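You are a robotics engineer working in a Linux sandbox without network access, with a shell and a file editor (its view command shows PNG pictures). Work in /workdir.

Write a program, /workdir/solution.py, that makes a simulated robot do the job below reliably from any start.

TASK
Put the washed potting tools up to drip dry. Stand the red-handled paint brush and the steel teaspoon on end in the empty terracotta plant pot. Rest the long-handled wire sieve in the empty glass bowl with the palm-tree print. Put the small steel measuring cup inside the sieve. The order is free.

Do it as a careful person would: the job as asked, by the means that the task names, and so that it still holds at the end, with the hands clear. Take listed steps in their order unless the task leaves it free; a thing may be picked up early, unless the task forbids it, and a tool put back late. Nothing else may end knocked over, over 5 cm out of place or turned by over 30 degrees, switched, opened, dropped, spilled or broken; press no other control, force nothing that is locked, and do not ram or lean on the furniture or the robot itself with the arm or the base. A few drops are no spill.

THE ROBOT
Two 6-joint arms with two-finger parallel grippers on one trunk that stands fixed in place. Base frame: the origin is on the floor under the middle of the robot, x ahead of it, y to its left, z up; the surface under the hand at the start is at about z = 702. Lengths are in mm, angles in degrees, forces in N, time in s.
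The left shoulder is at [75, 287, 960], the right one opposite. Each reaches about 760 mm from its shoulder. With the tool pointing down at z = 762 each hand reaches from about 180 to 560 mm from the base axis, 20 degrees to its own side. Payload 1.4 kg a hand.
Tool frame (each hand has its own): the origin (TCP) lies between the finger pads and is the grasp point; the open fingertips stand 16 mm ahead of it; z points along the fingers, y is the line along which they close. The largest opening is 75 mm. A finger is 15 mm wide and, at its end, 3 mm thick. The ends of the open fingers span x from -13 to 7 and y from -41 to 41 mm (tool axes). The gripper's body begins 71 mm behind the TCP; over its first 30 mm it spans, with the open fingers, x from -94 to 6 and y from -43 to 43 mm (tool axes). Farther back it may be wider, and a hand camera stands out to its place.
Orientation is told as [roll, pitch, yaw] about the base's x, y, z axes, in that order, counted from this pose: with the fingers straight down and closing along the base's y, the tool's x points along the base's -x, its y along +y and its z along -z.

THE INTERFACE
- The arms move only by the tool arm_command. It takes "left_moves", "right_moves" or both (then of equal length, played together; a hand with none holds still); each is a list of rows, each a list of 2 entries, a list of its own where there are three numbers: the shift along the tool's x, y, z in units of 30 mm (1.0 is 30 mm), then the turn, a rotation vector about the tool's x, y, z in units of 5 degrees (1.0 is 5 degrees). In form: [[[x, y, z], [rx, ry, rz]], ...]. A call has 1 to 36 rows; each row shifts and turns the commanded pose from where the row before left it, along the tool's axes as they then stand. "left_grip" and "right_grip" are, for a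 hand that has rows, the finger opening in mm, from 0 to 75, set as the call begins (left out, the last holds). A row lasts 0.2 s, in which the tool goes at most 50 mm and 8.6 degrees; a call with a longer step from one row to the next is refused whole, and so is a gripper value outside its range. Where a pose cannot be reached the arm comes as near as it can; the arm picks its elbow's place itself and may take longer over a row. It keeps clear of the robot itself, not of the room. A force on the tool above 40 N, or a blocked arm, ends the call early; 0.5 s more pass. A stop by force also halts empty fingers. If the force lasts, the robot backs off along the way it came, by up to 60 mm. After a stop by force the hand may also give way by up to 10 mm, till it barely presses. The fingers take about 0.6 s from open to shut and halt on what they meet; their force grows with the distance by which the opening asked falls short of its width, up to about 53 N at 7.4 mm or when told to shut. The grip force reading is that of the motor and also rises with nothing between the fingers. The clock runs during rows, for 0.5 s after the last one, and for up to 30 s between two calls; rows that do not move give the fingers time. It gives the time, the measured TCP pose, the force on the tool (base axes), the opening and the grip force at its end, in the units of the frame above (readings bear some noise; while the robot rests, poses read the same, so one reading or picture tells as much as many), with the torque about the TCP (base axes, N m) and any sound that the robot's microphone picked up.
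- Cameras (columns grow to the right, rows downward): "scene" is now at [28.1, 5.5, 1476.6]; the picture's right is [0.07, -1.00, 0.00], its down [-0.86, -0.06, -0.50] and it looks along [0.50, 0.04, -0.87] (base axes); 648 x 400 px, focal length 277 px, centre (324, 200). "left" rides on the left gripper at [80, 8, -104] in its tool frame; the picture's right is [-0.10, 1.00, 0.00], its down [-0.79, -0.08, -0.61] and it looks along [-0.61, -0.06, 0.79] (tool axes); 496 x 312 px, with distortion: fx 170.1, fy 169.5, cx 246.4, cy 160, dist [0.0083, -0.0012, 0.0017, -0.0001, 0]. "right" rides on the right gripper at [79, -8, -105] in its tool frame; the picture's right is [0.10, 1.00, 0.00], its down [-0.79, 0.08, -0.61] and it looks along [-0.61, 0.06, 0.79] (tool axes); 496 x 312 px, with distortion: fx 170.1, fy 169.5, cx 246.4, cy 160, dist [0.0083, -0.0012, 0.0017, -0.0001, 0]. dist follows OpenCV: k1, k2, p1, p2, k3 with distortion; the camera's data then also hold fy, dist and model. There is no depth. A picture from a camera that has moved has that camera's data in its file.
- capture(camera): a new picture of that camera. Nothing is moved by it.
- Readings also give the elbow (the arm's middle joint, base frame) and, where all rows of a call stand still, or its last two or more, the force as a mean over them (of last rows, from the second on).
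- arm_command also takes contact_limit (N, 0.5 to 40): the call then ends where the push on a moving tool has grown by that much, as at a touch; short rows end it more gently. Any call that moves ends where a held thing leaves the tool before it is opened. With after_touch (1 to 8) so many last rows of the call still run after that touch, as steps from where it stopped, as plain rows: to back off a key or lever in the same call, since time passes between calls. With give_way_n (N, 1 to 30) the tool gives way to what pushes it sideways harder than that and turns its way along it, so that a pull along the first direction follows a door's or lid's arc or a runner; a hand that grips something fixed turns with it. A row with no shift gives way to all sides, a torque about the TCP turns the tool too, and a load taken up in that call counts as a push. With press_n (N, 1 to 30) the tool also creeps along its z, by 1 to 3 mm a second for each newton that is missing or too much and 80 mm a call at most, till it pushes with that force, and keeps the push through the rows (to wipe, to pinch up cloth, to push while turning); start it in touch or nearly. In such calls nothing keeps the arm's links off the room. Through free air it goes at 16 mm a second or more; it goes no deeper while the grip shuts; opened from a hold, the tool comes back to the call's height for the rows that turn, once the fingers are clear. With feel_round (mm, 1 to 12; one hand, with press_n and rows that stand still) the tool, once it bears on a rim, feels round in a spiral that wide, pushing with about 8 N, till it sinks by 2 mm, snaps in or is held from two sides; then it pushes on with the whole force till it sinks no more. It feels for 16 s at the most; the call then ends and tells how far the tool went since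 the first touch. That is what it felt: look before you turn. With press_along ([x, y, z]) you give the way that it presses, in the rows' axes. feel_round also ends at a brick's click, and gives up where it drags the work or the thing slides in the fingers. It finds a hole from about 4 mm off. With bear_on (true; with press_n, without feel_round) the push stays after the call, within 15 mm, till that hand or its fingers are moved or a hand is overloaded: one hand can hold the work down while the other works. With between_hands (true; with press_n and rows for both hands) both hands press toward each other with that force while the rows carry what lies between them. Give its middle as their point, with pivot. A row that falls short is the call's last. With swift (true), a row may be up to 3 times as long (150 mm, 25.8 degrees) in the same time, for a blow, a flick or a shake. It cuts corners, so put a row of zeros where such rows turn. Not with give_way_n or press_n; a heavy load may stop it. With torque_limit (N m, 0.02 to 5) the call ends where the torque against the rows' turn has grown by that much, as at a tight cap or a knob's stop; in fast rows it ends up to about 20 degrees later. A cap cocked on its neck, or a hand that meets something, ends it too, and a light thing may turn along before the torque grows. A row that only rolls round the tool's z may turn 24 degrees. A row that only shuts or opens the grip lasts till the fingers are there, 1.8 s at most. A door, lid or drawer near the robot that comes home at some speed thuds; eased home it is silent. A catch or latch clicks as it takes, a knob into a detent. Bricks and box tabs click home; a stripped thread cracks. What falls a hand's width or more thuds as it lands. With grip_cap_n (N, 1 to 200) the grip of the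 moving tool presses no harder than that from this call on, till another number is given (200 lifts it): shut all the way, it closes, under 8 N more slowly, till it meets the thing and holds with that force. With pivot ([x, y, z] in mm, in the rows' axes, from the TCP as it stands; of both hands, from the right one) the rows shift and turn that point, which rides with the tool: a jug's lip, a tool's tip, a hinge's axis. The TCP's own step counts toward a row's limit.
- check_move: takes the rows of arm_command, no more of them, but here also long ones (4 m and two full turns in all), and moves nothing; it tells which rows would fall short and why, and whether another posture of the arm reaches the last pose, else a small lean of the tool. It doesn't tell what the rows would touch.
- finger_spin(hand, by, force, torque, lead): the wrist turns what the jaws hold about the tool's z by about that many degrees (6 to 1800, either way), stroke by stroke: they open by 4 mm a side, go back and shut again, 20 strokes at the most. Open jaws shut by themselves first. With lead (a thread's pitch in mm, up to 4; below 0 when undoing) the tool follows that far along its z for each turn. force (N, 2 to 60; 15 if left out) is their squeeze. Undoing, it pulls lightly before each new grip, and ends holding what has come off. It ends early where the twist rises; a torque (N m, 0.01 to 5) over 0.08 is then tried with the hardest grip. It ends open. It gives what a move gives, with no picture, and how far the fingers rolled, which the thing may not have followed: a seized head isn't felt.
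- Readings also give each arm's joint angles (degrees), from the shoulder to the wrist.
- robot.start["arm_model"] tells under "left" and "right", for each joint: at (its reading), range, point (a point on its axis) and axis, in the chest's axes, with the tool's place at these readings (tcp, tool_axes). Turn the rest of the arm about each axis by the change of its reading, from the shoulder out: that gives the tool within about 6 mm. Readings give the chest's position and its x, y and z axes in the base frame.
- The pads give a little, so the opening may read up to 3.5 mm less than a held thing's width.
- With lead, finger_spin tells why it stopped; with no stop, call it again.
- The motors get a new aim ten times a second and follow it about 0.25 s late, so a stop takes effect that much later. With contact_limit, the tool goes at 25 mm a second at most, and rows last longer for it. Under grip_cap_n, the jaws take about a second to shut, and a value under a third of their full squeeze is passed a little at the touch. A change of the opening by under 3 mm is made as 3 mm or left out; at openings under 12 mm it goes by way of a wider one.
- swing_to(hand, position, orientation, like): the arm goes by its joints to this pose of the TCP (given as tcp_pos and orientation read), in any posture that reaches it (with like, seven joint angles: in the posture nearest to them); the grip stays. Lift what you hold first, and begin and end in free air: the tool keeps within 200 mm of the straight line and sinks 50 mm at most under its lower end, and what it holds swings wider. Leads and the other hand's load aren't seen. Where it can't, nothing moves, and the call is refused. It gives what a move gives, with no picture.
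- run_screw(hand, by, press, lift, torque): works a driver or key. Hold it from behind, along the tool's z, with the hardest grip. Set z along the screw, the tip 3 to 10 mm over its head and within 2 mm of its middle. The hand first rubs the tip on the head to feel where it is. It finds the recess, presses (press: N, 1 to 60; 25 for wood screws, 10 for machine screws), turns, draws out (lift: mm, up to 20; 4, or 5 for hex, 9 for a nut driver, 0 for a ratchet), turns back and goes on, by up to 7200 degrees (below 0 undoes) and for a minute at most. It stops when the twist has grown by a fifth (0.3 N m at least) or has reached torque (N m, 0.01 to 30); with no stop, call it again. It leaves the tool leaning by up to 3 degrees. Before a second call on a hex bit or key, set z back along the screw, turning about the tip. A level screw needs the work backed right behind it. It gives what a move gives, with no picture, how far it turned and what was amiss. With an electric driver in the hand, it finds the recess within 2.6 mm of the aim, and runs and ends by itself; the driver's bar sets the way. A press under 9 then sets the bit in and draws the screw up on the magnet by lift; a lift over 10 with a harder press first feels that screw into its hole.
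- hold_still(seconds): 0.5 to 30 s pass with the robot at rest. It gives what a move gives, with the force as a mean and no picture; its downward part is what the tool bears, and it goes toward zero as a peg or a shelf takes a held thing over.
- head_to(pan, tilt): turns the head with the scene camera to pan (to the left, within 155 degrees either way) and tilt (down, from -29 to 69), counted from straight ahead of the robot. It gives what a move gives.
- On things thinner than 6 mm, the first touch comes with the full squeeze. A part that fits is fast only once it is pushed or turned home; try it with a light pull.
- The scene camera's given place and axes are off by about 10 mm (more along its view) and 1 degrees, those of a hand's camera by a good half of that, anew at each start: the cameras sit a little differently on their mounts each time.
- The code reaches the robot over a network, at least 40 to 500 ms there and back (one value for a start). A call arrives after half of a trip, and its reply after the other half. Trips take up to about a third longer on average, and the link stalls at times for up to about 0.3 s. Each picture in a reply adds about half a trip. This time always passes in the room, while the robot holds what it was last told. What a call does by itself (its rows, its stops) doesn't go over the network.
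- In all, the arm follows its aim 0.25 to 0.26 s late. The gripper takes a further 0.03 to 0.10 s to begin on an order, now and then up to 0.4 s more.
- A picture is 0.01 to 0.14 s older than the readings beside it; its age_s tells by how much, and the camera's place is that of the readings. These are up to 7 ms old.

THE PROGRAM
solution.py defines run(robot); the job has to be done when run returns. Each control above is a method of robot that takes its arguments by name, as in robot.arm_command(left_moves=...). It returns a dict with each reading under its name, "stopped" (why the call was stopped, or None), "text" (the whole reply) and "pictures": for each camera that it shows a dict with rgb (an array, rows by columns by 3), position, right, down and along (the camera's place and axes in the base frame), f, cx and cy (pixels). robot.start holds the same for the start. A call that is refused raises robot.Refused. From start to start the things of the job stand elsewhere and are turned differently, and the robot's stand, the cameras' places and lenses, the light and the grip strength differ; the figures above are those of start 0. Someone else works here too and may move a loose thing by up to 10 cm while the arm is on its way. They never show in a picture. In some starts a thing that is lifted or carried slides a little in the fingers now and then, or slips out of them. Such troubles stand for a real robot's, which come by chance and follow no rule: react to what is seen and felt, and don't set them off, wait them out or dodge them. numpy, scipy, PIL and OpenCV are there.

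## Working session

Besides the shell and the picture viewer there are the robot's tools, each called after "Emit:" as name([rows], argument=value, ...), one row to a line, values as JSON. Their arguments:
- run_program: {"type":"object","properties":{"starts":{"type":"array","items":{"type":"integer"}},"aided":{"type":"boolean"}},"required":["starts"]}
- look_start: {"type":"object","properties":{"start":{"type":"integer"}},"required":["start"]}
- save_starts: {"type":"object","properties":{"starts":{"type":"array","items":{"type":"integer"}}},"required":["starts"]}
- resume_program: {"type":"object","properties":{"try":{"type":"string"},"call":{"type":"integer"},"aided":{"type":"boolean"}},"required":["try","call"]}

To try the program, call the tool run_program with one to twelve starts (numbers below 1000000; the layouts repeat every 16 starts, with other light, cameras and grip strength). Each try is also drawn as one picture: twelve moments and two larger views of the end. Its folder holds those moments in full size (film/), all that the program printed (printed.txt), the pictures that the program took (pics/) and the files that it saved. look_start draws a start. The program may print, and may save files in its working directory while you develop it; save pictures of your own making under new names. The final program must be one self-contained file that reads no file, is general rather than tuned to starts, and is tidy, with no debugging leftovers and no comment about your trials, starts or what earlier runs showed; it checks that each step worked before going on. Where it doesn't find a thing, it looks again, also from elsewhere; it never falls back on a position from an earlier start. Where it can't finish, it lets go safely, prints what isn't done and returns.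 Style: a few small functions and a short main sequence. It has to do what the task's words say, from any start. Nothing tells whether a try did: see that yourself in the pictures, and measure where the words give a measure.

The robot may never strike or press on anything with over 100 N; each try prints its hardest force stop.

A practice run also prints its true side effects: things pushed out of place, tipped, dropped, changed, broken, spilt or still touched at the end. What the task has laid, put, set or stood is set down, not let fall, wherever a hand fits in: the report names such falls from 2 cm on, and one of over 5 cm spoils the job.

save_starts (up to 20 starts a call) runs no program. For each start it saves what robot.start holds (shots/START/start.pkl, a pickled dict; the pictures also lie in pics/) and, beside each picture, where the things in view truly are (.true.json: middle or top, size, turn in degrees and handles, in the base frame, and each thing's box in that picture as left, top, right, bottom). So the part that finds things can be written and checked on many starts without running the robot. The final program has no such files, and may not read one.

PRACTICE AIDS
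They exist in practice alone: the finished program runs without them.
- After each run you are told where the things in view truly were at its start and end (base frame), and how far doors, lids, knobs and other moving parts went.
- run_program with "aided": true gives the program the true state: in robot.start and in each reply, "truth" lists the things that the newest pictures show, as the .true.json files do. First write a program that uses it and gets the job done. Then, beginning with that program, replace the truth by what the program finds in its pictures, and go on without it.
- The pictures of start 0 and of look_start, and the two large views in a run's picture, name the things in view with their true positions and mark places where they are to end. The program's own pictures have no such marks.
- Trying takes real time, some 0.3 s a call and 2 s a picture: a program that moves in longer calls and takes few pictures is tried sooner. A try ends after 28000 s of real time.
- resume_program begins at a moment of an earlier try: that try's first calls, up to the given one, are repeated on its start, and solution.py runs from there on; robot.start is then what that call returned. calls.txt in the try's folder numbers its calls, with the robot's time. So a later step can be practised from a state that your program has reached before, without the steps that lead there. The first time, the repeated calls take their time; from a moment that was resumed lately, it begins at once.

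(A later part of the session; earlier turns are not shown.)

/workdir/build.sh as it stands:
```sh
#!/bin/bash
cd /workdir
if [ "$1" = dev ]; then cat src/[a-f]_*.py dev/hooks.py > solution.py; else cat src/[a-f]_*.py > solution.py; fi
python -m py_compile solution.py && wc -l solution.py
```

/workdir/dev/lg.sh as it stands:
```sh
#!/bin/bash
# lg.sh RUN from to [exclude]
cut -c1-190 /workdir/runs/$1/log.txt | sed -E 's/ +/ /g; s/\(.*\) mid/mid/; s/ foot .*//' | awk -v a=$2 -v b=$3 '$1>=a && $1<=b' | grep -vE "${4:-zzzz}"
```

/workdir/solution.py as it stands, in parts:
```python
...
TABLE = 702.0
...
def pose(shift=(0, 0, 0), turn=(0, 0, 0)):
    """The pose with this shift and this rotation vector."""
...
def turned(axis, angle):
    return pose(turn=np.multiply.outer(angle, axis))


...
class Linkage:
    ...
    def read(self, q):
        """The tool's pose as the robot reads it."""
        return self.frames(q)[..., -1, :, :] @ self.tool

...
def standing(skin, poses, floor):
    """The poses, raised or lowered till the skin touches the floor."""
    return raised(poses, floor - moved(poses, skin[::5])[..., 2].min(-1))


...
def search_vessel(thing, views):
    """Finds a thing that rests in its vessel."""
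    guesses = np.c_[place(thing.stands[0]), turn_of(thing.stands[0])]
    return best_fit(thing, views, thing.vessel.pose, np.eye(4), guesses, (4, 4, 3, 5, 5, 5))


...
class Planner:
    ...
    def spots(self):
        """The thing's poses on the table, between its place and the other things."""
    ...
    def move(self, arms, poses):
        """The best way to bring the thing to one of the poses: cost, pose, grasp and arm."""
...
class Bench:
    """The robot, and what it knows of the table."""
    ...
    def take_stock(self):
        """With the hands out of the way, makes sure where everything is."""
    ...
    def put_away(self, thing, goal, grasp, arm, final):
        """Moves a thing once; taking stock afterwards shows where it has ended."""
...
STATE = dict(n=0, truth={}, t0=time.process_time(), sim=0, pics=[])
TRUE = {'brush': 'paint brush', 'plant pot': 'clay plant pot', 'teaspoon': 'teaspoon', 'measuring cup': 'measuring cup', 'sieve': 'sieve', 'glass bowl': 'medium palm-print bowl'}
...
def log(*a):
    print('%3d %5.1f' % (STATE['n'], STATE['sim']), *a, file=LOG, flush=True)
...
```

```bash
cd /workdir; cat > dev/droptest.py <<'EOF'

def _run(robot):
    rnd = np.random.default_rng(int(abs(robot.start['left_tcp_pos'][0]) * 10))
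    bench = Bench(robot); bench.take_stock(); drops = 0
    for k in range(8):
        cup = bench.things[4]
        if cup.lost: break
        try:
            if cup.toppled:
                plan = bench.plan(cup); log('!! RIGHTING', plan is not None)
                if not plan: break
                bench.put_away(cup, *plan)
            else:
                if drops == 2: break
                drops += 1
                planner = bench.planner(cup); laid = cup.laid
                cup.laid = standing(cup.skin, turned(X, rnd.choice([-1, 1]) * 62) @ turned(Y, 8), TABLE + 12)
                poses, cost = planner.spots(); cup.laid = laid
                cost, goal, grasp, arm = planner.move(bench.arms, (poses, cost + rnd.random(len(cost)) * 3))
                if cost >= 30: log('!! no grasp'); break
                bench.put_away(cup, goal, grasp, arm, False)
                log('!! DROPPED')
        except Stopped as e: log('!! failed', e)
        bench.take_stock()
        cup = bench.things[4]; t = STATE['truth'].get('measuring cup'); log('!! STATE toppled', cup.toppled, 'lost', cup.lost, t['centre'], t['tilt'])
EOF
./build.sh dev; cat dev/droptest.py >> solution.py
```

```text
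1177 solution.py
```

Emit:
run_program(starts=[35,41,36,45], aided=true)

```text
start 35: the program ran to its end; ended at 270 s after 112 calls; force stops 0; side effects: none; picture: runs/016_start35/film.png
truly, at the start (base frame, mm): paint brush middle [368.0, -189.0, 710.0], turned -121.0 degrees; clay plant pot middle [559.0, -240.0, 759.0], turned -162.0 degrees; teaspoon middle [470.0, 20.0, 709.0], turned -90.0 degrees; sieve middle [468.0, 224.0, 748.0], turned -1.0 degrees; medium palm-print bowl middle [620.0, 0.0, 742.0], turned -90.0 degrees; measuring cup middle [341.0, 34.0, 728.0], turned -85.0 degrees
truly, at the end (base frame, mm): paint brush middle [368.0, -189.0, 710.0], turned -121.0 degrees; clay plant pot middle [559.0, -240.0, 759.0], turned -162.0 degrees; teaspoon middle [470.0, 20.0, 709.0], turned -90.0 degrees; sieve middle [468.0, 224.0, 748.0], turned -1.0 degrees; medium palm-print bowl middle [620.0, 0.0, 742.0], turned -90.0 degrees; measuring cup middle [338.0, 54.0, 728.0], turned -136.0 degrees; flour scoop middle [370.0, -500.0, 723.0], turned -90.0 degrees; wooden spoon middle [470.0, -500.0, 710.0], turned -90.0 degrees; small nursery pot middle [380.0, -730.0, 744.0], turned -90.0 degrees
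truly, parts that move: left table drawer slides from 0 (shut) to 300 (open) mm: 0 at the start, 0 to 0 on the way, 0 at the end; right table drawer slides from 0 (shut) to 300 (open) mm: 0 at the start, 0 to 0 on the way, 0 at the end; kitchen scale tare button slides from 0 (shut) to 2 (open) mm: -0 at the start, -0 to -0 on the way, -0 at the end

start 41: the program ran to its end; ended at 266 s after 109 calls; force stops 0; side effects: none; picture: runs/016_start41/film.png
truly, at the start (base frame, mm): paint brush middle [369.0, -221.0, 710.0], turned -101.0 degrees; clay plant pot middle [526.0, -188.0, 759.0], turned -20.0 degrees; teaspoon middle [409.0, 19.0, 709.0], turned 82.0 degrees; sieve middle [500.0, 230.0, 748.0], turned 0.0 degrees; medium palm-print bowl middle [570.0, 0.0, 742.0], turned -90.0 degrees; measuring cup middle [330.0, 8.0, 728.0], turned -90.0 degrees
truly, at the end (base frame, mm): paint brush middle [369.0, -221.0, 710.0], turned -101.0 degrees; clay plant pot middle [526.0, -188.0, 759.0], turned -20.0 degrees; teaspoon middle [409.0, 19.0, 709.0], turned 82.0 degrees; sieve middle [500.0, 230.0, 748.0], turned 0.0 degrees; medium palm-print bowl middle [570.0, 0.0, 742.0], turned -90.0 degrees; measuring cup middle [301.0, 14.0, 728.0], turned -120.0 degrees; flour scoop middle [320.0, -500.0, 723.0], turned -90.0 degrees; wooden spoon middle [420.0, -500.0, 710.0], turned -90.0 degrees; small nursery pot middle [330.0, -730.0, 744.0], turned -90.0 degrees; kitchen scale tare button middle [549.0, -530.0, 721.0], slid to -0.0 (shut 0.0, open 2.0)
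truly, parts that move: kitchen scale tare button slides from 0 (shut) to 2 (open) mm: -0 at the start, -0 to -0 on the way, -0 at the end; left table drawer slides from 0 (shut) to 300 (open) mm: 0 at the start, 0 to 0 on the way, 0 at the end; right table drawer slides from 0 (shut) to 300 (open) mm: 0 at the start, 0 to 0 on the way, 0 at the end

start 36: the program ran to its end; ended at 224 s after 96 calls; force stops 0; side effects: none; picture: runs/016_start36/film.png
truly, at the start (base frame, mm): paint brush middle [340.0, -209.0, 710.0], turned -63.0 degrees; clay plant pot middle [527.0, -208.0, 759.0], turned -143.0 degrees; teaspoon middle [430.0, 33.0, 709.0], turned 81.0 degrees; sieve middle [500.0, 230.0, 748.0], turned 0.0 degrees; medium palm-print bowl middle [570.0, 0.0, 742.0], turned -90.0 degrees; measuring cup middle [304.0, 27.0, 728.0], turned -70.0 degrees; left table drawer middle [455.0, 157.0, 597.0], slid to 0.0 (shut 0.0, open 300.0)
truly, at the end (base frame, mm): paint brush middle [340.0, -209.0, 710.0], turned -63.0 degrees; clay plant pot middle [527.0, -208.0, 759.0], turned -143.0 degrees; teaspoon middle [430.0, 33.0, 709.0], turned 81.0 degrees; sieve middle [500.0, 230.0, 748.0], turned 0.0 degrees; medium palm-print bowl middle [570.0, 0.0, 742.0], turned -90.0 degrees; measuring cup middle [302.0, -43.0, 728.0], turned -140.0 degrees; flour scoop middle [320.0, -500.0, 723.0], turned -90.0 degrees; wooden spoon middle [420.0, -500.0, 710.0], turned -90.0 degrees; small nursery pot middle [330.0, -730.0, 744.0], turned -90.0 degrees; kitchen scale tare button middle [549.0, -530.0, 721.0], slid to -0.0 (shut 0.0, open 2.0)
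truly, parts that move: left table drawer slides from 0 (shut) to 300 (open) mm: 0 at the start, 0 to 0 on the way, 0 at the end; kitchen scale tare button slides from 0 (shut) to 2 (open) mm: -0 at the start, -0 to -0 on the way, -0 at the end; right table drawer slides from 0 (shut) to 300 (open) mm: 0 at the start, 0 to 0 on the way, 0 at the end

start 45: the program ran to its end; ended at 225 s after 95 calls; force stops 0; side effects: none; picture: runs/016_start45/film.png
truly, at the start (base frame, mm): paint brush middle [406.0, -220.0, 710.0], turned 65.0 degrees; clay plant pot middle [582.0, -267.0, 759.0], turned 10.0 degrees; teaspoon middle [480.0, 38.0, 709.0], turned -102.0 degrees; sieve middle [550.0, 230.0, 748.0], turned 0.0 degrees; medium palm-print bowl middle [620.0, 0.0, 742.0], turned -90.0 degrees; measuring cup middle [380.0, 8.0, 728.0], turned -90.0 degrees
truly, at the end (base frame, mm): paint brush middle [406.0, -220.0, 710.0], turned 65.0 degrees; clay plant pot middle [582.0, -267.0, 759.0], turned 10.0 degrees; teaspoon middle [480.0, 38.0, 709.0], turned -102.0 degrees; sieve middle [550.0, 230.0, 748.0], turned 0.0 degrees; medium palm-print bowl middle [620.0, 0.0, 742.0], turned -90.0 degrees; measuring cup middle [396.0, 75.0, 728.0], turned -63.0 degrees; flour scoop middle [370.0, -500.0, 723.0], turned -90.0 degrees; wooden spoon middle [470.0, -500.0, 710.0], turned -90.0 degrees; small nursery pot middle [380.0, -730.0, 744.0], turned -90.0 degrees
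truly, parts that move: left table drawer slides from 0 (shut) to 300 (open) mm: 0 at the start, 0 to 0 on the way, 0 at the end; right table drawer slides from 0 (shut) to 300 (open) mm: 0 at the start, 0 to 0 on the way, 0 at the end; kitchen scale tare button slides from 0 (shut) to 2 (open) mm: -0 at the start, -0 to -0 on the way, -0 at the end
```

```bash
cd /workdir; for s in 35 41; do echo == $s; dev/lg.sh 016_start$s 33 165 'nudge|level|hold change|shift |lowered| end |aim' | cut -c1-150; done;  grep -h STATE runs/016*/log.txt
```

```text
== 35
 33 85.8 plan measuring cup right cost 1.2 grasp x111 tilt 0 cant 0 cam +1 q [ 50. 45. 94. 37. 92. -48.] -> [ 33. 50. 139. -72. 67. -101.] [374.7 63.4
 34 108.6 grip 43 -> 42.9 0.2 F [ 0.8 -1.5 0.3] 
 42 123.9 grip 0 -> 19.2 60.1 F [ 0.3 -0.8 2.2] w19.2 in tool [-69.1 -0.4 28.3]
 45 126.5 . lag 1.0 z 798 F [-0. -0. -3.] w19.2 in tool [-69.4 -0.1 29.3]
 47 126.5 hand measuring cup q0.28 mid [338.8 25.8 768.3] yaw -84 tilt 1 TRUE d[ 1.1 -0.4 1.3] yaw -85.0 tilt 1
 48 135.7 . lag 1.0 z 858 F [ 1. 2. -0.] w19.2 in tool [-73.1 5.1 28.7]
 50 135.7 hand measuring cup q0.18 mid [394.1 18.2 853.5] yaw -33 tilt 60 TRUE d[ 3.4 -0.9 7.5] yaw -33.0 tilt 58
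 51 143.0 . lag 0.6 z 891 F [-2. -3. -1.] w19.2 in tool [-72.6 2.2 28. ]
 53 143.0 hand measuring cup q0.31 mid [407.7 34.7 861. ] yaw -38 tilt 1 TRUE d[4. 0.6 0. ] yaw -40.0 tilt 2
 54 147.1 . lag 0.5 z 791 F [-4. -3. 2.] w19.2 in tool [-72.5 0.6 27.3]
 55 148.3 . lag 0.6 z 783 F [-1. -0. 0.] w19.2 in tool [-72.8 1.3 27.2]
 56 149.6 . lag 0.8 z 769 F [ 0. -1. 1.] w19.2 in tool [-71. 0.8 27.1]
 57 150.7 . lag 0.9 z 762 F [-0. 0. 1.] w19.2 in tool [-71.9 0.3 27.2]
 58 151.7 . lag 0.8 z 756 F [-3. -4. 2.] w19.2 in tool [-71.7 0.8 27.1]
 60 153.6 grip 43 -> 43.3 0.2 F [-2.8 -2.3 0.7] 
 61 155.9 !! DROPPED
 72 187.4 table teaspoon q0.36 mid [470.9 13.5 709. ] yaw -90 tilt 0 TRUE d[-0.7 -3.6 0. ] yaw -90.0 tilt 0
 72 187.4 table measuring cup q0.44 mid [403.6 32.2 728. ] yaw -43 tilt 0 TRUE d[ 0.9 -1.9 0. ] yaw -43.0 tilt 0
 72 187.4 !! STATE toppled False lost False [401.0, 37.0, 728.0] 0
 72 187.4 plan measuring cup right cost 1.2 grasp x111 tilt 0 cant 0 cam +1 q [ 44. 57. 71. 48. 92. -96.] -> [ 31. 45. 132. -32. 34. 30.] [372.5 61.3 
 73 189.8 grip 43 -> 43.3 0.1 F [ 1.8 -1.8 0.6] 
 82 207.7 grip 0 -> 19.2 59.8 F [1.3 1.8 2.8] w19.2 in tool [-71.7 -0.6 26.9]
 85 210.3 . lag 1.0 z 794 F [-1. 0. -4.] w19.2 in tool [-72.2 0.1 29.1]
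 87 210.3 hand measuring cup q0.36 mid [401.2 30.2 765.8] yaw -42 tilt 2 TRUE d[3.5 0.1 0.8] yaw -42.0 tilt 2
 89 224.2 . lag 1.4 z 864 F [ 2. 2. -2.] w19.2 in tool [-69.9 -5. 27.5]
 91 224.2 hand measuring cup q0.11 mid [328.9 29.4 841.7] yaw -163 tilt 56 TRUE d[-5.8 3.2 -8.3] yaw -168.0 tilt 63
 92 230.8 . lag 0.6 z 785 F [-2. -2. 0.] w19.2 in tool [-69.9 -3.4 28.7]
 94 230.8 hand measuring cup q0.13 mid [338.9 31.8 756.9] yaw -141 tilt 1 TRUE d[ 0.2 -7.4 -8.1] yaw -138.0 tilt 11
 95 232.9 . lag 0.4 z 785 F [1. 1. 0.] w19.2 in tool [-69.4 -3.2 28.6]
 96 233.9 . lag 0.6 z 782 F [-1. -0. 1.] w19.2 in tool [-69.4 -4. 28.6]
 97 235.2 . lag 0.7 z 769 F [-0. -0. 2.] w19.2 in tool [-70.1 -4.1 28.6]
 98 236.3 . lag 0.9 z 760 F [1. 1. 1.] w19.2 in tool [-70.1 -4. 29.1]
 99 237.3 . lag 0.7 z 756 F [-0. -0. 2.] w19.2 in tool [-69.1 -3.5 28.3]
101 239.2 grip 43 -> 43.3 0.1 F [-1.5 -1.8 2.5] 
102 241.5 !! DROPPED
107 260.2 . lag 0.7 z 894 F [-8. 6. -2.] 
112 269.9 table measuring cup q0.44 mid [340.5 50.4 728. ] yaw -137 tilt 0 TRUE d[ 0.9 -0.8 0. ] yaw -136.0 tilt 0
112 269.9 vessel measuring cup q0.05 mid [365.4 177.1 765.5] yaw -134 tilt 30 TRUE d[ 25.7 125.9 37.5] yaw -136.0 tilt 0
112 269.9 !! STATE toppled False lost False [338.0, 54.0, 728.0] 0
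112 269.9 cpu 30
== 41
 33 89.7 plan measuring cup right cost 1.2 grasp x111 tilt 0 cant 0 cam +1 q [ 46. 43. 99. 40. 91. -45.] -> [ 25. 52. 107. 34. 29. -18.] [331.9 52.8 7
 34 110.9 grip 43 -> 42.8 0.0 F [ 2.2 -0.5 0.1] 
 42 126.6 grip 0 -> 19.4 59.7 F [-1.9 -2.5 2.5] w19.4 in tool [-70.1 -2.5 27.3]
 45 129.5 . lag 1.1 z 799 F [-0. 0. -3.] w19.4 in tool [-69.8 -1.1 27.9]
 47 129.5 hand measuring cup q0.37 mid [328.1 7.5 770.8] yaw -88 tilt 0 TRUE d[1. 1.8 1.8] yaw -90.0 tilt 2
 48 138.2 . lag 1.3 z 796 F [ 2. 0. -1.] w19.4 in tool [-72.1 -1.2 27.2]
 50 138.2 hand measuring cup q0.09 mid [304.6 9.5 777.2] yaw -145 tilt 58 TRUE d[-2.5 -1.2 -6.8] yaw -147.0 tilt 61
 51 146.0 . lag 1.2 z 809 F [-0. -1. -2.] w19.4 in tool [-69.6 -2.1 27.8]
 53 146.0 hand measuring cup q0.23 mid [305.3 16. 779.6] yaw -119 tilt 1 TRUE d[ 4.2 0.3 -1.4] yaw -121.0 tilt 4
 54 149.1 . lag 0.7 z 790 F [0. 0. 1.] w19.4 in tool [-70.9 -0.5 27.4]
 55 150.5 . lag 0.7 z 781 F [-1. 0. 1.] w19.4 in tool [-70.2 -0.8 27.4]
 56 151.8 . lag 1.0 z 770 F [0. 0. 1.] w19.4 in tool [-70.3 -1.1 28.3]
 57 153.0 . lag 0.3 z 761 F [-1. -1. 1.] w19.4 in tool [-70.3 -1.1 28.1]
 58 154.2 . lag 0.7 z 758 F [ 1. -0. 2.] w19.4 in tool [-70.3 -2.7 28.3]
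 60 156.3 grip 43 -> 43.2 0.0 F [-1.1 -2.7 1.7] 
 61 158.9 !! DROPPED
 71 188.6 table measuring cup q0.44 mid [301.9 16.4 728. ] yaw -125 tilt 0 TRUE d[-0.2 -2.3 0. ] yaw -125.0 tilt 0
 71 188.6 !! STATE toppled False lost False [300.0, 16.0, 728.0] 0
 71 188.6 plan measuring cup right cost 1.0 grasp x111 tilt 0 cant 0 cam +1 q [ 52. 39. 106. 36. 91. -4.] -> [ 25. 51. 109. 33. 29. -18.] [326.1 51.4 
 72 191.0 grip 43 -> 43.2 0.0 F [ 1.5 -0.4 -0.5] 
 80 205.4 grip 0 -> 19.1 59.9 F [ 0. -0.2 1.4] w19.1 in tool [-65.7 -1.8 28.2]
 83 208.4 . lag 1.4 z 797 F [ 2. 2. -4.] w19.1 in tool [-66.1 -1.3 29. ]
 85 208.4 hand measuring cup q0.16 mid [297.9 16.3 767.7] yaw -125 tilt 2 TRUE d[-1.2 1.6 0.7] yaw -125.0 tilt 1
 86 215.9 . lag 1.4 z 808 F [ 1. 1. -0.] w19.1 in tool [-66.3 -0.3 28.3]
 88 215.9 hand measuring cup q0.11 mid [300.5 7.4 794. ] yaw -146 tilt 58 TRUE d[-2.6 -1.3 -4. ] yaw -147.0 tilt 60
 89 223.2 . lag 1.2 z 793 F [ 0. -2. -2.] w19.1 in tool [-65.2 -1.4 29. ]
 91 223.2 hand measuring cup q0.27 mid [301.8 16.7 765.6] yaw -119 tilt 0 TRUE d[ 0.7 -0. 0.6] yaw -119.0 tilt 3
 92 225.9 . lag 0.3 z 785 F [-0. -2. 0.] w19.1 in tool [-64.7 -2.2 28.7]
 93 227.0 . lag 0.5 z 780 F [-2. -2. 1.] w19.1 in tool [-65.7 -1.1 28.5]
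 94 228.4 . lag 0.3 z 768 F [3. 2. 0.] w19.1 in tool [-65.2 -2.5 28.7]
 95 229.7 . lag 0.3 z 761 F [-0. 0. 1.] w19.1 in tool [-65.4 -0.7 28.1]
 96 230.8 . lag 0.6 z 758 F [-4. -3. 3.] w19.1 in tool [-64.6 -1.1 28.1]
 98 232.9 grip 43 -> 43.2 0.0 F [-1.7 -1.8 1.5] 
 99 235.3 !! DROPPED
109 265.1 table measuring cup q0.45 mid [302.2 15.1 728. ] yaw -120 tilt 0 TRUE d[-0.9 -1.6 0. ] yaw -120.0 tilt 0
109 265.1 !! STATE toppled False lost False [301.0, 14.0, 728.0] 0
109 265.1 cpu 27
 72 187.4 !! STATE toppled False lost False [401.0, 37.0, 728.0] 0
112 269.9 !! STATE toppled False lost False [338.0, 54.0, 728.0] 0
 57 151.7 !! STATE toppled False lost False [321.0, -31.0, 728.0] 0
 96 223.6 !! STATE toppled False lost False [302.0, -43.0, 728.0] 0
 71 188.6 !! STATE toppled False lost False [300.0, 16.0, 728.0] 0
109 265.1 !! STATE toppled False lost False [301.0, 14.0, 728.0] 0
 56 150.0 !! STATE toppled False lost False [376.0, 73.0, 728.0] 0
 95 224.4 !! STATE toppled False lost False [396.0, 75.0, 728.0] 0
```

```bash
cd /workdir; python - <<'EOF'
p='dev/droptest.py'; s=open(p).read()
s=s.replace("poses, cost = planner.spots(); cup.laid = laid","poses, cost = planner.spots()")
s=s.replace("bench.put_away(cup, goal, grasp, arm, False)","bench.put_away(cup, goal, grasp, arm, False); cup.laid = laid")
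open(p,'w').write(s)
EOF
./build.sh dev; cat dev/droptest.py >> solution.py
```

```text
1177 solution.py
```

Emit:
run_program(starts=[35,41,45], aided=true)

```text
start 35: the program ran to its end; ended at 226 s after 87 calls; force stops 0; side effects: none; picture: runs/017_start35/film.png
truly, at the start (base frame, mm): paint brush middle [368.0, -189.0, 710.0], turned -121.0 degrees; clay plant pot middle [559.0, -240.0, 759.0], turned -162.0 degrees; teaspoon middle [470.0, 20.0, 709.0], turned -90.0 degrees; sieve middle [468.0, 224.0, 748.0], turned -1.0 degrees; medium palm-print bowl middle [620.0, 0.0, 742.0], turned -90.0 degrees; measuring cup middle [341.0, 34.0, 728.0], turned -85.0 degrees
truly, at the end (base frame, mm): paint brush middle [368.0, -189.0, 710.0], turned -121.0 degrees; clay plant pot middle [559.0, -240.0, 759.0], turned -162.0 degrees; teaspoon middle [470.0, 20.0, 709.0], turned -90.0 degrees; sieve middle [468.0, 224.0, 748.0], turned -1.0 degrees; medium palm-print bowl middle [620.0, 0.0, 742.0], turned -90.0 degrees; measuring cup middle [447.0, -8.0, 728.0], turned -42.0 degrees; flour scoop middle [370.0, -500.0, 723.0], turned -90.0 degrees; wooden spoon middle [470.0, -500.0, 710.0], turned -90.0 degrees; small nursery pot middle [380.0, -730.0, 744.0], turned -90.0 degrees
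truly, parts that move: left table drawer slides from 0 (shut) to 300 (open) mm: 0 at the start, 0 to 0 on the way, 0 at the end; right table drawer slides from 0 (shut) to 300 (open) mm: 0 at the start, 0 to 0 on the way, 0 at the end; kitchen scale tare button slides from 0 (shut) to 2 (open) mm: -0 at the start, -0 to -0 on the way, -0 at the end

start 41: the program ran to its end; ended at 258 s after 97 calls; force stops 0; side effects: none; picture: runs/017_start41/film.png
truly, at the start (base frame, mm): paint brush middle [369.0, -221.0, 710.0], turned -101.0 degrees; clay plant pot middle [526.0, -188.0, 759.0], turned -20.0 degrees; teaspoon middle [409.0, 19.0, 709.0], turned 82.0 degrees; sieve middle [500.0, 230.0, 748.0], turned 0.0 degrees; medium palm-print bowl middle [570.0, 0.0, 742.0], turned -90.0 degrees; measuring cup middle [330.0, 8.0, 728.0], turned -90.0 degrees
truly, at the end (base frame, mm): paint brush middle [369.0, -221.0, 710.0], turned -101.0 degrees; clay plant pot middle [525.0, -191.0, 759.0], turned -15.0 degrees; teaspoon middle [409.0, 19.0, 709.0], turned 82.0 degrees; sieve middle [500.0, 230.0, 748.0], turned 0.0 degrees; medium palm-print bowl middle [570.0, 0.0, 742.0], turned -90.0 degrees; measuring cup middle [342.0, 241.0, 27.0], turned -69.0 degrees; flour scoop middle [320.0, -500.0, 723.0], turned -90.0 degrees; wooden spoon middle [420.0, -500.0, 710.0], turned -90.0 degrees; small nursery pot middle [330.0, -730.0, 744.0], turned -90.0 degrees; kitchen scale tare button middle [549.0, -530.0, 721.0], slid to -0.0 (shut 0.0, open 2.0)
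truly, parts that move: kitchen scale tare button slides from 0 (shut) to 2 (open) mm: -0 at the start, -0 to -0 on the way, -0 at the end; left table drawer slides from 0 (shut) to 300 (open) mm: 0 at the start, 0 to 0 on the way, -0 at the end; right table drawer slides from 0 (shut) to 300 (open) mm: 0 at the start, 0 to 0 on the way, 0 at the end

start 45: the program ran to its end; ended at 238 s after 97 calls; force stops 0; side effects: none; picture: runs/017_start45/film.png
truly, at the start (base frame, mm): paint brush middle [406.0, -220.0, 710.0], turned 65.0 degrees; clay plant pot middle [582.0, -267.0, 759.0], turned 10.0 degrees; teaspoon middle [480.0, 38.0, 709.0], turned -102.0 degrees; sieve middle [550.0, 230.0, 748.0], turned 0.0 degrees; medium palm-print bowl middle [620.0, 0.0, 742.0], turned -90.0 degrees; measuring cup middle [380.0, 8.0, 728.0], turned -90.0 degrees
truly, at the end (base frame, mm): paint brush middle [406.0, -220.0, 710.0], turned 65.0 degrees; clay plant pot middle [582.0, -267.0, 759.0], turned 10.0 degrees; teaspoon middle [480.0, 38.0, 709.0], turned -102.0 degrees; sieve middle [550.0, 230.0, 748.0], turned 0.0 degrees; medium palm-print bowl middle [620.0, 0.0, 742.0], turned -90.0 degrees; measuring cup middle [383.0, 43.0, 26.0], turned -98.0 degrees; flour scoop middle [370.0, -500.0, 723.0], turned -90.0 degrees; wooden spoon middle [470.0, -500.0, 710.0], turned -90.0 degrees; small nursery pot middle [380.0, -730.0, 744.0], turned -90.0 degrees
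truly, parts that move: left table drawer slides from 0 (shut) to 300 (open) mm: 0 at the start, 0 to 0 on the way, -0 at the end; right table drawer slides from 0 (shut) to 300 (open) mm: 0 at the start, 0 to 0 on the way, 0 at the end; kitchen scale tare button slides from 0 (shut) to 2 (open) mm: -0 at the start, -0 to -0 on the way, -0 at the end
```

```bash
cd /workdir; for s in 35 41 45; do echo == $s; dev/lg.sh 017_start$s 45 165 'nudge|level|hold change|shift |lowered| end |aim' | cut -c1-150; done
```

```text
== 35
 45 122.7 . lag 0.9 z 798 F [ 1. 1. -2.] w19.2 in tool [-68. -0.7 28.4]
 47 122.7 hand measuring cup q0.27 mid [338. 26.4 769.3] yaw -85 tilt 1 TRUE d[0.5 1.3 1.3] yaw -85.0 tilt 1
 48 131.6 . lag 1.4 z 858 F [ 4. 3. -5.] w19.2 in tool [-72. 4.7 27.6]
 50 131.6 hand measuring cup q0.21 mid [396.4 17.4 852.4] yaw -32 tilt 59 TRUE d[ 3.9 -0.8 6.4] yaw -33.0 tilt 59
 51 135.0 . lag 1.2 z 771 F [-2. -2. 5.] w19.2 in tool [-68.6 4.7 27.4]
 52 136.5 . lag 1.2 z 777 F [-1. -0. 0.] w19.2 in tool [-68.9 4.3 27.2]
 53 137.7 . lag 0.8 z 771 F [-0. 1. 2.] w19.2 in tool [-69.5 4.2 28.2]
 54 139.0 . lag 1.2 z 761 F [-1. -1. 3.] w19.2 in tool [-69. 3.9 28.1]
 55 140.1 . lag 1.4 z 755 F [-1. -1. 2.] w19.2 in tool [-69.9 3.6 28.4]
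 57 142.0 grip 43 -> 43.3 0.1 F [-0.9 -1.6 2.3] 
 58 144.0 !! DROPPED
 61 155.2 !! missing measuring cup 0.01/1.00
 69 176.6 table teaspoon q0.34 mid [472.5 15.2 709. ] yaw -89 tilt 0 TRUE d[-0. -1.9 0. ] yaw -90.0 tilt 0
 69 176.6 table measuring cup q0.42 mid [412.5 41.8 728. ] yaw -41 tilt 0 TRUE d[ 2. -0.3 0. ] yaw -40.0 tilt 0
 69 176.6 !! STATE toppled False lost False [408.0, 45.0, 728.0] 0
 69 176.6 plan measuring cup right cost 1.0 grasp x110 tilt 10 cant -0 cam +1 q [ 47. 60. 66. 49. 102. -95.] -> [ 34. 47. 133. -47. 42. 50.] [411. 52.
 70 178.9 grip 43 -> 43.3 0.0 F [-0.2 0.1 -0.9] 
 75 191.2 grip 43 -> 43.3 0.0 F [-3.1 -4.3 1.2] 
 76 193.5 !! failed things are not where they were
 87 225.3 table teaspoon q0.23 mid [472.8 17.4 709. ] yaw -91 tilt 0 TRUE d[0.4 0.3 0. ] yaw -90.0 tilt 0
 87 225.3 table measuring cup q0.38 mid [450.4 -10.3 728. ] yaw -43 tilt 0 TRUE d[0.9 0.6 0. ] yaw -42.0 tilt 0
 87 225.3 !! STATE toppled False lost False [447.0, -8.0, 728.0] 0
 87 225.3 cpu 23
== 41
 45 127.3 . lag 1.0 z 802 F [ 0. -0. -4.] w19.4 in tool [-66.3 -0.9 30.4]
 47 127.3 hand measuring cup q0.37 mid [327.3 8.1 772.5] yaw -89 tilt 1 TRUE d[0.4 2.3 2.5] yaw -90.0 tilt 1
 48 135.8 . lag 1.6 z 795 F [-0. 0. 0.] w19.4 in tool [-68.9 -2.1 29.2]
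 50 135.8 hand measuring cup q0.08 mid [306.9 8.8 785.2] yaw -146 tilt 61 TRUE d[ 0. -1.1 2.2] yaw -145.0 tilt 63
 51 138.8 . lag 1.1 z 781 F [0. 0. 1.] w19.4 in tool [-69.3 -2.4 28.8]
 52 140.2 . lag 1.5 z 782 F [ 1. 0. -2.] w19.4 in tool [-69.3 -2.7 28.7]
 53 141.3 . lag 1.1 z 780 F [-1. -0. 1.] w19.4 in tool [-69.5 -2.6 29.2]
 54 142.7 . lag 0.8 z 768 F [-1. 0. 3.] w19.4 in tool [-69. -2.1 28.2]
 55 143.8 . lag 0.7 z 762 F [-3. -1. 3.] w19.4 in tool [-69.3 -2.6 28.1]
 57 146.1 grip 43 -> 43.2 0.2 F [-3.1 -0.9 1.3] 
 58 148.3 !! DROPPED
 60 154.7 !! missing measuring cup -0.04/1.00
 68 178.0 table measuring cup q0.07 mid [393.4 0.9 728. ] yaw 84 tilt 0 TRUE d[ 49.5 -241.9 701. ] yaw -69.0 tilt 85
 68 178.0 table measuring cup q0.11 mid [366.8 11.6 741.8] yaw 60 tilt 0 TRUE d[ 22.9 -231.2 714.8] yaw -69.0 tilt 85
 68 178.0 table measuring cup q0.14 mid [378. 46.3 741.8] yaw -95 tilt 0 TRUE d[ 34.1 -196.6 714.8] yaw -69.0 tilt 85
 89 238.0 . lag 0.8 z 894 F [-9. -2. -1.] 
 97 257.3 table measuring cup q0.07 mid [ 576.5 -391.2 728. ] yaw 16 tilt 0 TRUE d[ 232.6 -634. 701. ] yaw -69.0 tilt 85
 97 257.3 table measuring cup q0.12 mid [ 793.8 -190.3 741.8] yaw -2 tilt 0 TRUE d[ 449.9 -433.1 714.8] yaw -69.0 tilt 85
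 97 257.3 table measuring cup q0.14 mid [ 518.5 -438.1 741.8] yaw -97 tilt 0 TRUE d[ 174.6 -681. 714.8] yaw -69.0 tilt 85
 97 257.3 !! STATE toppled False lost True [342.0, 241.0, 27.0] 85
 97 257.3 cpu 26
== 45
 45 117.3 . lag 1.1 z 799 F [-1. -2. -4.] w19.2 in tool [-66.4 0.5 30.3]
 47 117.3 hand measuring cup q0.32 mid [361.1 2.3 772.7] yaw -87 tilt 3 TRUE d[-2.1 3.7 4.7] yaw -89.0 tilt 2
 48 125.3 . lag 1.1 z 796 F [0. 1. 0.] w19.2 in tool [-68.3 -0.4 28.7]
 50 125.3 hand measuring cup q0.07 mid [343.1 3. 787.2] yaw -146 tilt 63 TRUE d[0.9 0.3 5.2] yaw -144.0 tilt 62
 51 127.3 . lag 0.8 z 783 F [-3. -1. 3.] w19.2 in tool [-69.1 -1.2 26.5]
 52 128.5 . lag 1.1 z 783 F [-6. -1. 2.] w19.2 in tool [-69.2 -0.8 26.1]
 53 129.7 . lag 1.3 z 775 F [-0. -0. 2.] w19.2 in tool [-69.2 -1.2 27. ]
 54 130.7 . lag 1.3 z 766 F [-6. -0. 3.] w19.2 in tool [-68.8 -0.8 27. ]
 55 131.6 . lag 1.2 z 762 F [-2. -0. 1.] w19.2 in tool [-69.4 -0.8 26.6]
 57 133.4 grip 43 -> 43.3 0.1 F [ 1.4 1.1 -0.4] 
 58 135.3 !! DROPPED
 60 141.8 !! missing measuring cup 0.00/1.00
 68 163.4 table measuring cup q0.05 mid [455.1 24.5 728. ] yaw -122 tilt 0 TRUE d[ 82.9 -15.1 702. ] yaw -98.0 tilt 0
 68 163.4 table measuring cup q0.10 mid [301.8 20.9 741.8] yaw -77 tilt 0 TRUE d[-70.4 -18.7 715.8] yaw -98.0 tilt 0
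 68 163.4 table measuring cup q0.19 mid [295.2 100.2 741.8] yaw 89 tilt 0 TRUE d[-77. 60.6 715.8] yaw -98.0 tilt 0
 75 182.6 . lag 0.6 z 895 F [-11. 4. -1.] 
 97 237.4 table measuring cup q0.06 mid [ 558.3 -448.9 728. ] yaw -105 tilt 0 TRUE d[ 186.1 -488.5 702. ] yaw -98.0 tilt 0
 97 237.4 table measuring cup q0.09 mid [556.5 243.2 741.8] yaw 67 tilt 0 TRUE d[184.3 203.5 715.8] yaw -98.0 tilt 0
 97 237.4 table measuring cup q0.10 mid [ 810. -193. 741.8] yaw 1 tilt 0 TRUE d[ 437.8 -232.7 715.8] yaw -98.0 tilt 0
 97 237.4 !! STATE toppled False lost True [383.0, 43.0, 26.0] 0
 97 237.4 cpu 26
```

```bash
cd /workdir; cat > dev/resumetest.py <<'EOF'

_gr = Bench.get_ready
def _get_ready(self):
    keepv = []; sv = self.survey
    def survey(): keepv.append(sv()); return keepv[-1]
    self.survey = survey; _gr(self); self.survey = sv
    for th in self.things[2:]:
        P, q = search_vessel(th, keepv[0]); t = STATE['truth'][TRUE[th.name]]
        if t['foot_top_z'][1] > 802 and q > .1: th.pose, th.done, th.in_doubt = P, True, False
        elif th.in_doubt: th.pose = pose([*t['centre'][:2], TABLE])
Bench.get_ready = _get_ready
EOF
./build.sh dev; cat dev/resumetest.py >> solution.py
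```

```text
1177 solution.py
```

Emit:
resume_program(try="014_start46", call=125, aided=true)

```text
start 46: the program ran to its end; ended at 667 s after 155 calls; force stops 0; side effects: none; picture: runs/018_start46/film.png
truly, at the start (base frame, mm): paint brush middle [351.0, -162.0, 710.0], turned 102.0 degrees; clay plant pot middle [487.0, -125.0, 759.0], turned -91.0 degrees; teaspoon middle [420.0, 70.0, 709.0], turned -90.0 degrees; sieve middle [392.0, 349.0, 748.0], turned 79.0 degrees; medium palm-print bowl middle [570.0, 50.0, 742.0], turned -90.0 degrees; measuring cup middle [323.0, 59.0, 728.0], turned -68.0 degrees; left table drawer middle [455.0, 207.0, 597.0], slid to 0.0 (shut 0.0, open 300.0)
truly, at the end (base frame, mm): paint brush middle [512.0, -92.0, 817.0], turned -127.0 degrees; clay plant pot middle [487.0, -125.0, 759.0], turned -91.0 degrees; teaspoon middle [486.0, -137.0, 767.0], turned -62.0 degrees; sieve middle [557.0, 112.0, 777.0], turned 99.0 degrees; medium palm-print bowl middle [570.0, 50.0, 742.0], turned -90.0 degrees; measuring cup middle [620.0, 12.0, 779.0], turned -35.0 degrees; flour scoop middle [320.0, -450.0, 723.0], turned -90.0 degrees; small nursery pot middle [330.0, -680.0, 744.0], turned -90.0 degrees; wooden spoon middle [420.0, -450.0, 710.0], turned -90.0 degrees; kitchen scale tare button middle [549.0, -480.0, 721.0], slid to -0.0 (shut 0.0, open 2.0)
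truly, parts that move: left table drawer slides from 0 (shut) to 300 (open) mm: 0 at the start, 0 to 0 on the way, 0 at the end; kitchen scale tare button slides from 0 (shut) to 2 (open) mm: -0 at the start, -0 to -0 on the way, -0 at the end; right table drawer slides from 0 (shut) to 300 (open) mm: 0 at the start, 0 to 0 on the way, 0 at the end
```

```bash
cd /workdir; dev/lg.sh 018_start46 32 115 'level|hold change|shift |lowered| end ' | cut -c1-170
```

```text
 39 418.8 table measuring cup q0.11 mid [258.7 -55.3 728. ] yaw -95 tilt 0 TRUE d[-41.5 -3.6 -7. ] yaw -51.0 tilt 85
 39 418.8 table measuring cup q0.37 mid [299.2 -47.7 741.8] yaw -51 tilt 0 TRUE d[-1. 4. 6.8] yaw -51.0 tilt 85
 39 418.8 table measuring cup q0.22 mid [248.9 11.1 741.8] yaw 132 tilt 0 TRUE d[-51.3 62.8 6.8] yaw -51.0 tilt 85
 39 418.8 plan measuring cup left cost inf grasp x90 tilt 49 cant -8 cam -1 q [ 57. 48. 123. -40. 87. 1.] -> [ 57. 73. 135. -87. 121. 69.] [264.4 -83.6 745.4]
 39 418.8 plan brush right cost 2.4 grasp x-33 tilt 10 cant -0 cam +1 q [ 6. 42. 120. 23. 79. 81.] -> [ 15. 32. 115. -20. 55. -23.] [520.3 -91.7 818.3]
 40 423.1 grip 53 -> 53.0 0.1 F [ 2. -2.9 1. ] 
 43 427.8 nudge brush q0.50 mid [ 356.1 -166. 710.5] yaw 102 tilt 0 TRUE d[-2.1 1.8 0.5] yaw 102.0 tilt 0
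 48 435.6 grip 0 -> 22.6 50.8 F [-1.1 -2.3 3.5] w22.6 in tool [28.2 3.1 17.4]
 50 435.6 nudge brush q0.45 mid [ 357.2 -165.6 710.5] yaw 101 tilt 0 TRUE d[-2. 1.2 0.5] yaw 101.0 tilt 0
 51 438.8 !! moved measuring cup [294.0, -47.0, 734.0] -> [293.0, -59.0, 729.0] tcps [ 207. 474. 1000.] [ 353. -193. 803.]
 51 438.8 . lag 0.8 z 806 F [-0. -0. -3.] w22.6 in tool [27.9 3.1 17.5]
 53 438.8 hand brush q0.45 mid [ 353.6 -165.6 794.2] yaw 102 tilt 5 TRUE d[-2.6 1.1 0.2] yaw 101.0 tilt 0
 53 438.8 !! missing measuring cup 0.12/0.93
 53 438.8 nudge measuring cup q0.27 mid [300. -60.9 741.8] yaw -59 tilt 0 TRUE d[-0.2 2.9 12.8] yaw -58.0 tilt 86
 53 438.8 nudge plant pot q0.27 mid [ 492.9 -125.7 763.9] yaw -6 tilt 0 TRUE d[-1.3 4.1 4.9] yaw -91.0 tilt 0
 55 453.5 . lag 1.4 z 1007 F [-1. 0. -2.] w22.6 in tool [37.2 -0.7 13.3]
 57 453.5 hand brush q0.46 mid [ 509.3 -103.6 972.9] yaw -130 tilt 68 TRUE d[1.1 4.2 4.9] yaw -133.0 tilt 70
 57 453.5 nudge plant pot q0.32 mid [ 494.4 -126.7 763.9] yaw -6 tilt 0 TRUE d[0.2 3. 4.9] yaw -91.0 tilt 0
 57 453.5 aim True [-1.9 -0.5 -5.7] r[0. 0. 0.] at [523.4 -86.5 818.3] spare 53.7
 58 456.4 . lag 1.3 z 993 F [2. 0. 1.] w22.6 in tool [36.7 -0.5 13.9]
 59 459.9 . lag 0.3 z 882 F [2. 0. 2.] w22.6 in tool [36.3 -0.6 14.4]
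 60 461.1 . lag 0.3 z 869 F [-2. -1. 2.] w22.6 in tool [37.5 -1.3 13.5]
 61 462.2 . lag 0.8 z 861 F [-1. -2. 2.] w22.6 in tool [36.6 -1.3 13.6]
 62 463.3 . lag 0.8 z 856 F [2. 0. 2.] w22.6 in tool [36.6 -0.8 14.6]
 64 465.2 grip 53 -> 52.6 0.1 F [-1. -0.6 2.2] 
 67 473.8 !! missing teaspoon 0.11/1.00
 67 473.8 !! missing brush 0.09/1.00
 75 494.3 table plant pot q0.30 mid [ 494.8 -126.8 763.9] yaw -4 tilt 0 TRUE d[0.6 2.9 4.9] yaw -91.0 tilt 0
 75 494.3 table teaspoon q0.13 mid [ 527.3 -148.1 709. ] yaw -37 tilt 0 TRUE d[ 34.1 -6.3 -58. ] yaw -62.0 tilt 52
 75 494.3 vessel teaspoon q0.23 mid [ 499.7 -141.2 778.2] yaw 72 tilt 108 TRUE d[ 6.5 0.6 11.2] yaw -62.0 tilt 52
 75 494.3 table brush q0.07 mid [ 578. -105.6 710.5] yaw -178 tilt 0 TRUE d[ 58.8 -8.9 -106.5] yaw -127.0 tilt 74
 75 494.3 vessel brush q0.33 mid [517.4 -94.2 821.5] yaw -130 tilt 72 TRUE d[-1.8 2.6 4.5] yaw -127.0 tilt 74
 75 494.3 plan measuring cup left cost 0.9 grasp x91 tilt 10 cant 0 cam -1 q [60. 64. 66. 41. 91. -1.] -> [ 38. 55. 119. -51. 49. 56.] [249. -91.5 745.4]
 76 497.6 grip 40 -> 39.4 0.0 F [-0.6 -1. -1.8] 
 77 505.5 . lag 0.7 z 788 F [-5. 10. 1.] 
 79 505.5 nudge measuring cup q0.56 mid [300. -61.2 741.8] yaw -59 tilt 0 TRUE d[-0.2 2.6 12.8] yaw -58.0 tilt 86
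 84 513.1 grip 0 -> 2.0 51.1 F [ 1.2 -2.1 1.5] w2.0 in tool [ 47.6 22.5 -19.1]
 86 513.1 nudge measuring cup q0.39 mid [294.1 -66.5 741.8] yaw -57 tilt 0 TRUE d[-5.1 -0.7 10.8] yaw -59.0 tilt 90
 87 515.8 . lag 1.1 z 762 F [ 0. -1. -4.] w2.0 in tool [ 47.9 21.1 -18.3]
 89 515.8 hand measuring cup q0.48 mid [297.5 -61.2 783.3] yaw -55 tilt 8 TRUE d[-2.8 0.6 11.3] yaw -59.0 tilt 90
 89 515.8 nudge sieve q0.27 mid [565.1 108.1 768.6] yaw 99 tilt 4 TRUE d[ 0.9 0.8 -8.4] yaw 99.0 tilt 5
 91 526.2 . lag 1.5 z 875 F [ 0. -1. -1.] w2.0 in tool [ 50.3 24.2 -18.6]
 93 526.2 hand measuring cup q0.20 mid [299.7 -53.3 861.8] yaw -2 tilt 59 TRUE d[-1.5 4.4 14.8] yaw -22.0 tilt 20
 93 526.2 nudge sieve q0.21 mid [564.8 108.2 768.9] yaw 99 tilt 3 TRUE d[ 0.6 1. -8.1] yaw 99.0 tilt 5
 93 526.2 aim False [-5.7 -3.6 -6.8] r[ 0. -0. -0.] at [242.4 -98.5 745.4] spare 10.0
 94 530.2 . lag 1.5 z 789 F [-3. 2. 4.] w2.0 in tool [ 48.3 23.9 -19.7]
 95 531.5 . lag 1.8 z 785 F [0. 1. 2.] w2.0 in tool [ 46.5 25. -19.9]
 96 532.7 . lag 1.7 z 771 F [-2. 2. 3.] w2.0 in tool [ 46.6 25. -20. ]
 97 533.9 . lag 1.9 z 765 F [-1. 1. 2.] w2.0 in tool [ 46.3 24.8 -20.3]
 98 535.1 . lag 1.8 z 764 F [-2. 2. 5.] w2.0 in tool [ 47.7 23.7 -19.8]
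100 537.5 grip 40 -> 39.8 0.0 F [-0.5 -0.9 -0.1] 
104 549.3 !! missing measuring cup 0.07/1.00
112 571.2 table measuring cup q0.36 mid [293.6 -60.2 728. ] yaw -27 tilt 0 TRUE d[-1.6 2.5 0. ] yaw -27.0 tilt 0
112 571.2 plan measuring cup left cost 2.8 grasp x103 tilt 30 cant 0 cam -1 q [ 57. 46. 96. 12. 105. 23.] -> [26. 67. 47. 16. 81. -7.] [593.4 30. 750.2]
113 573.6 grip 43 -> 42.9 0.1 F [-0.7 -0.8 -1.3] 
```

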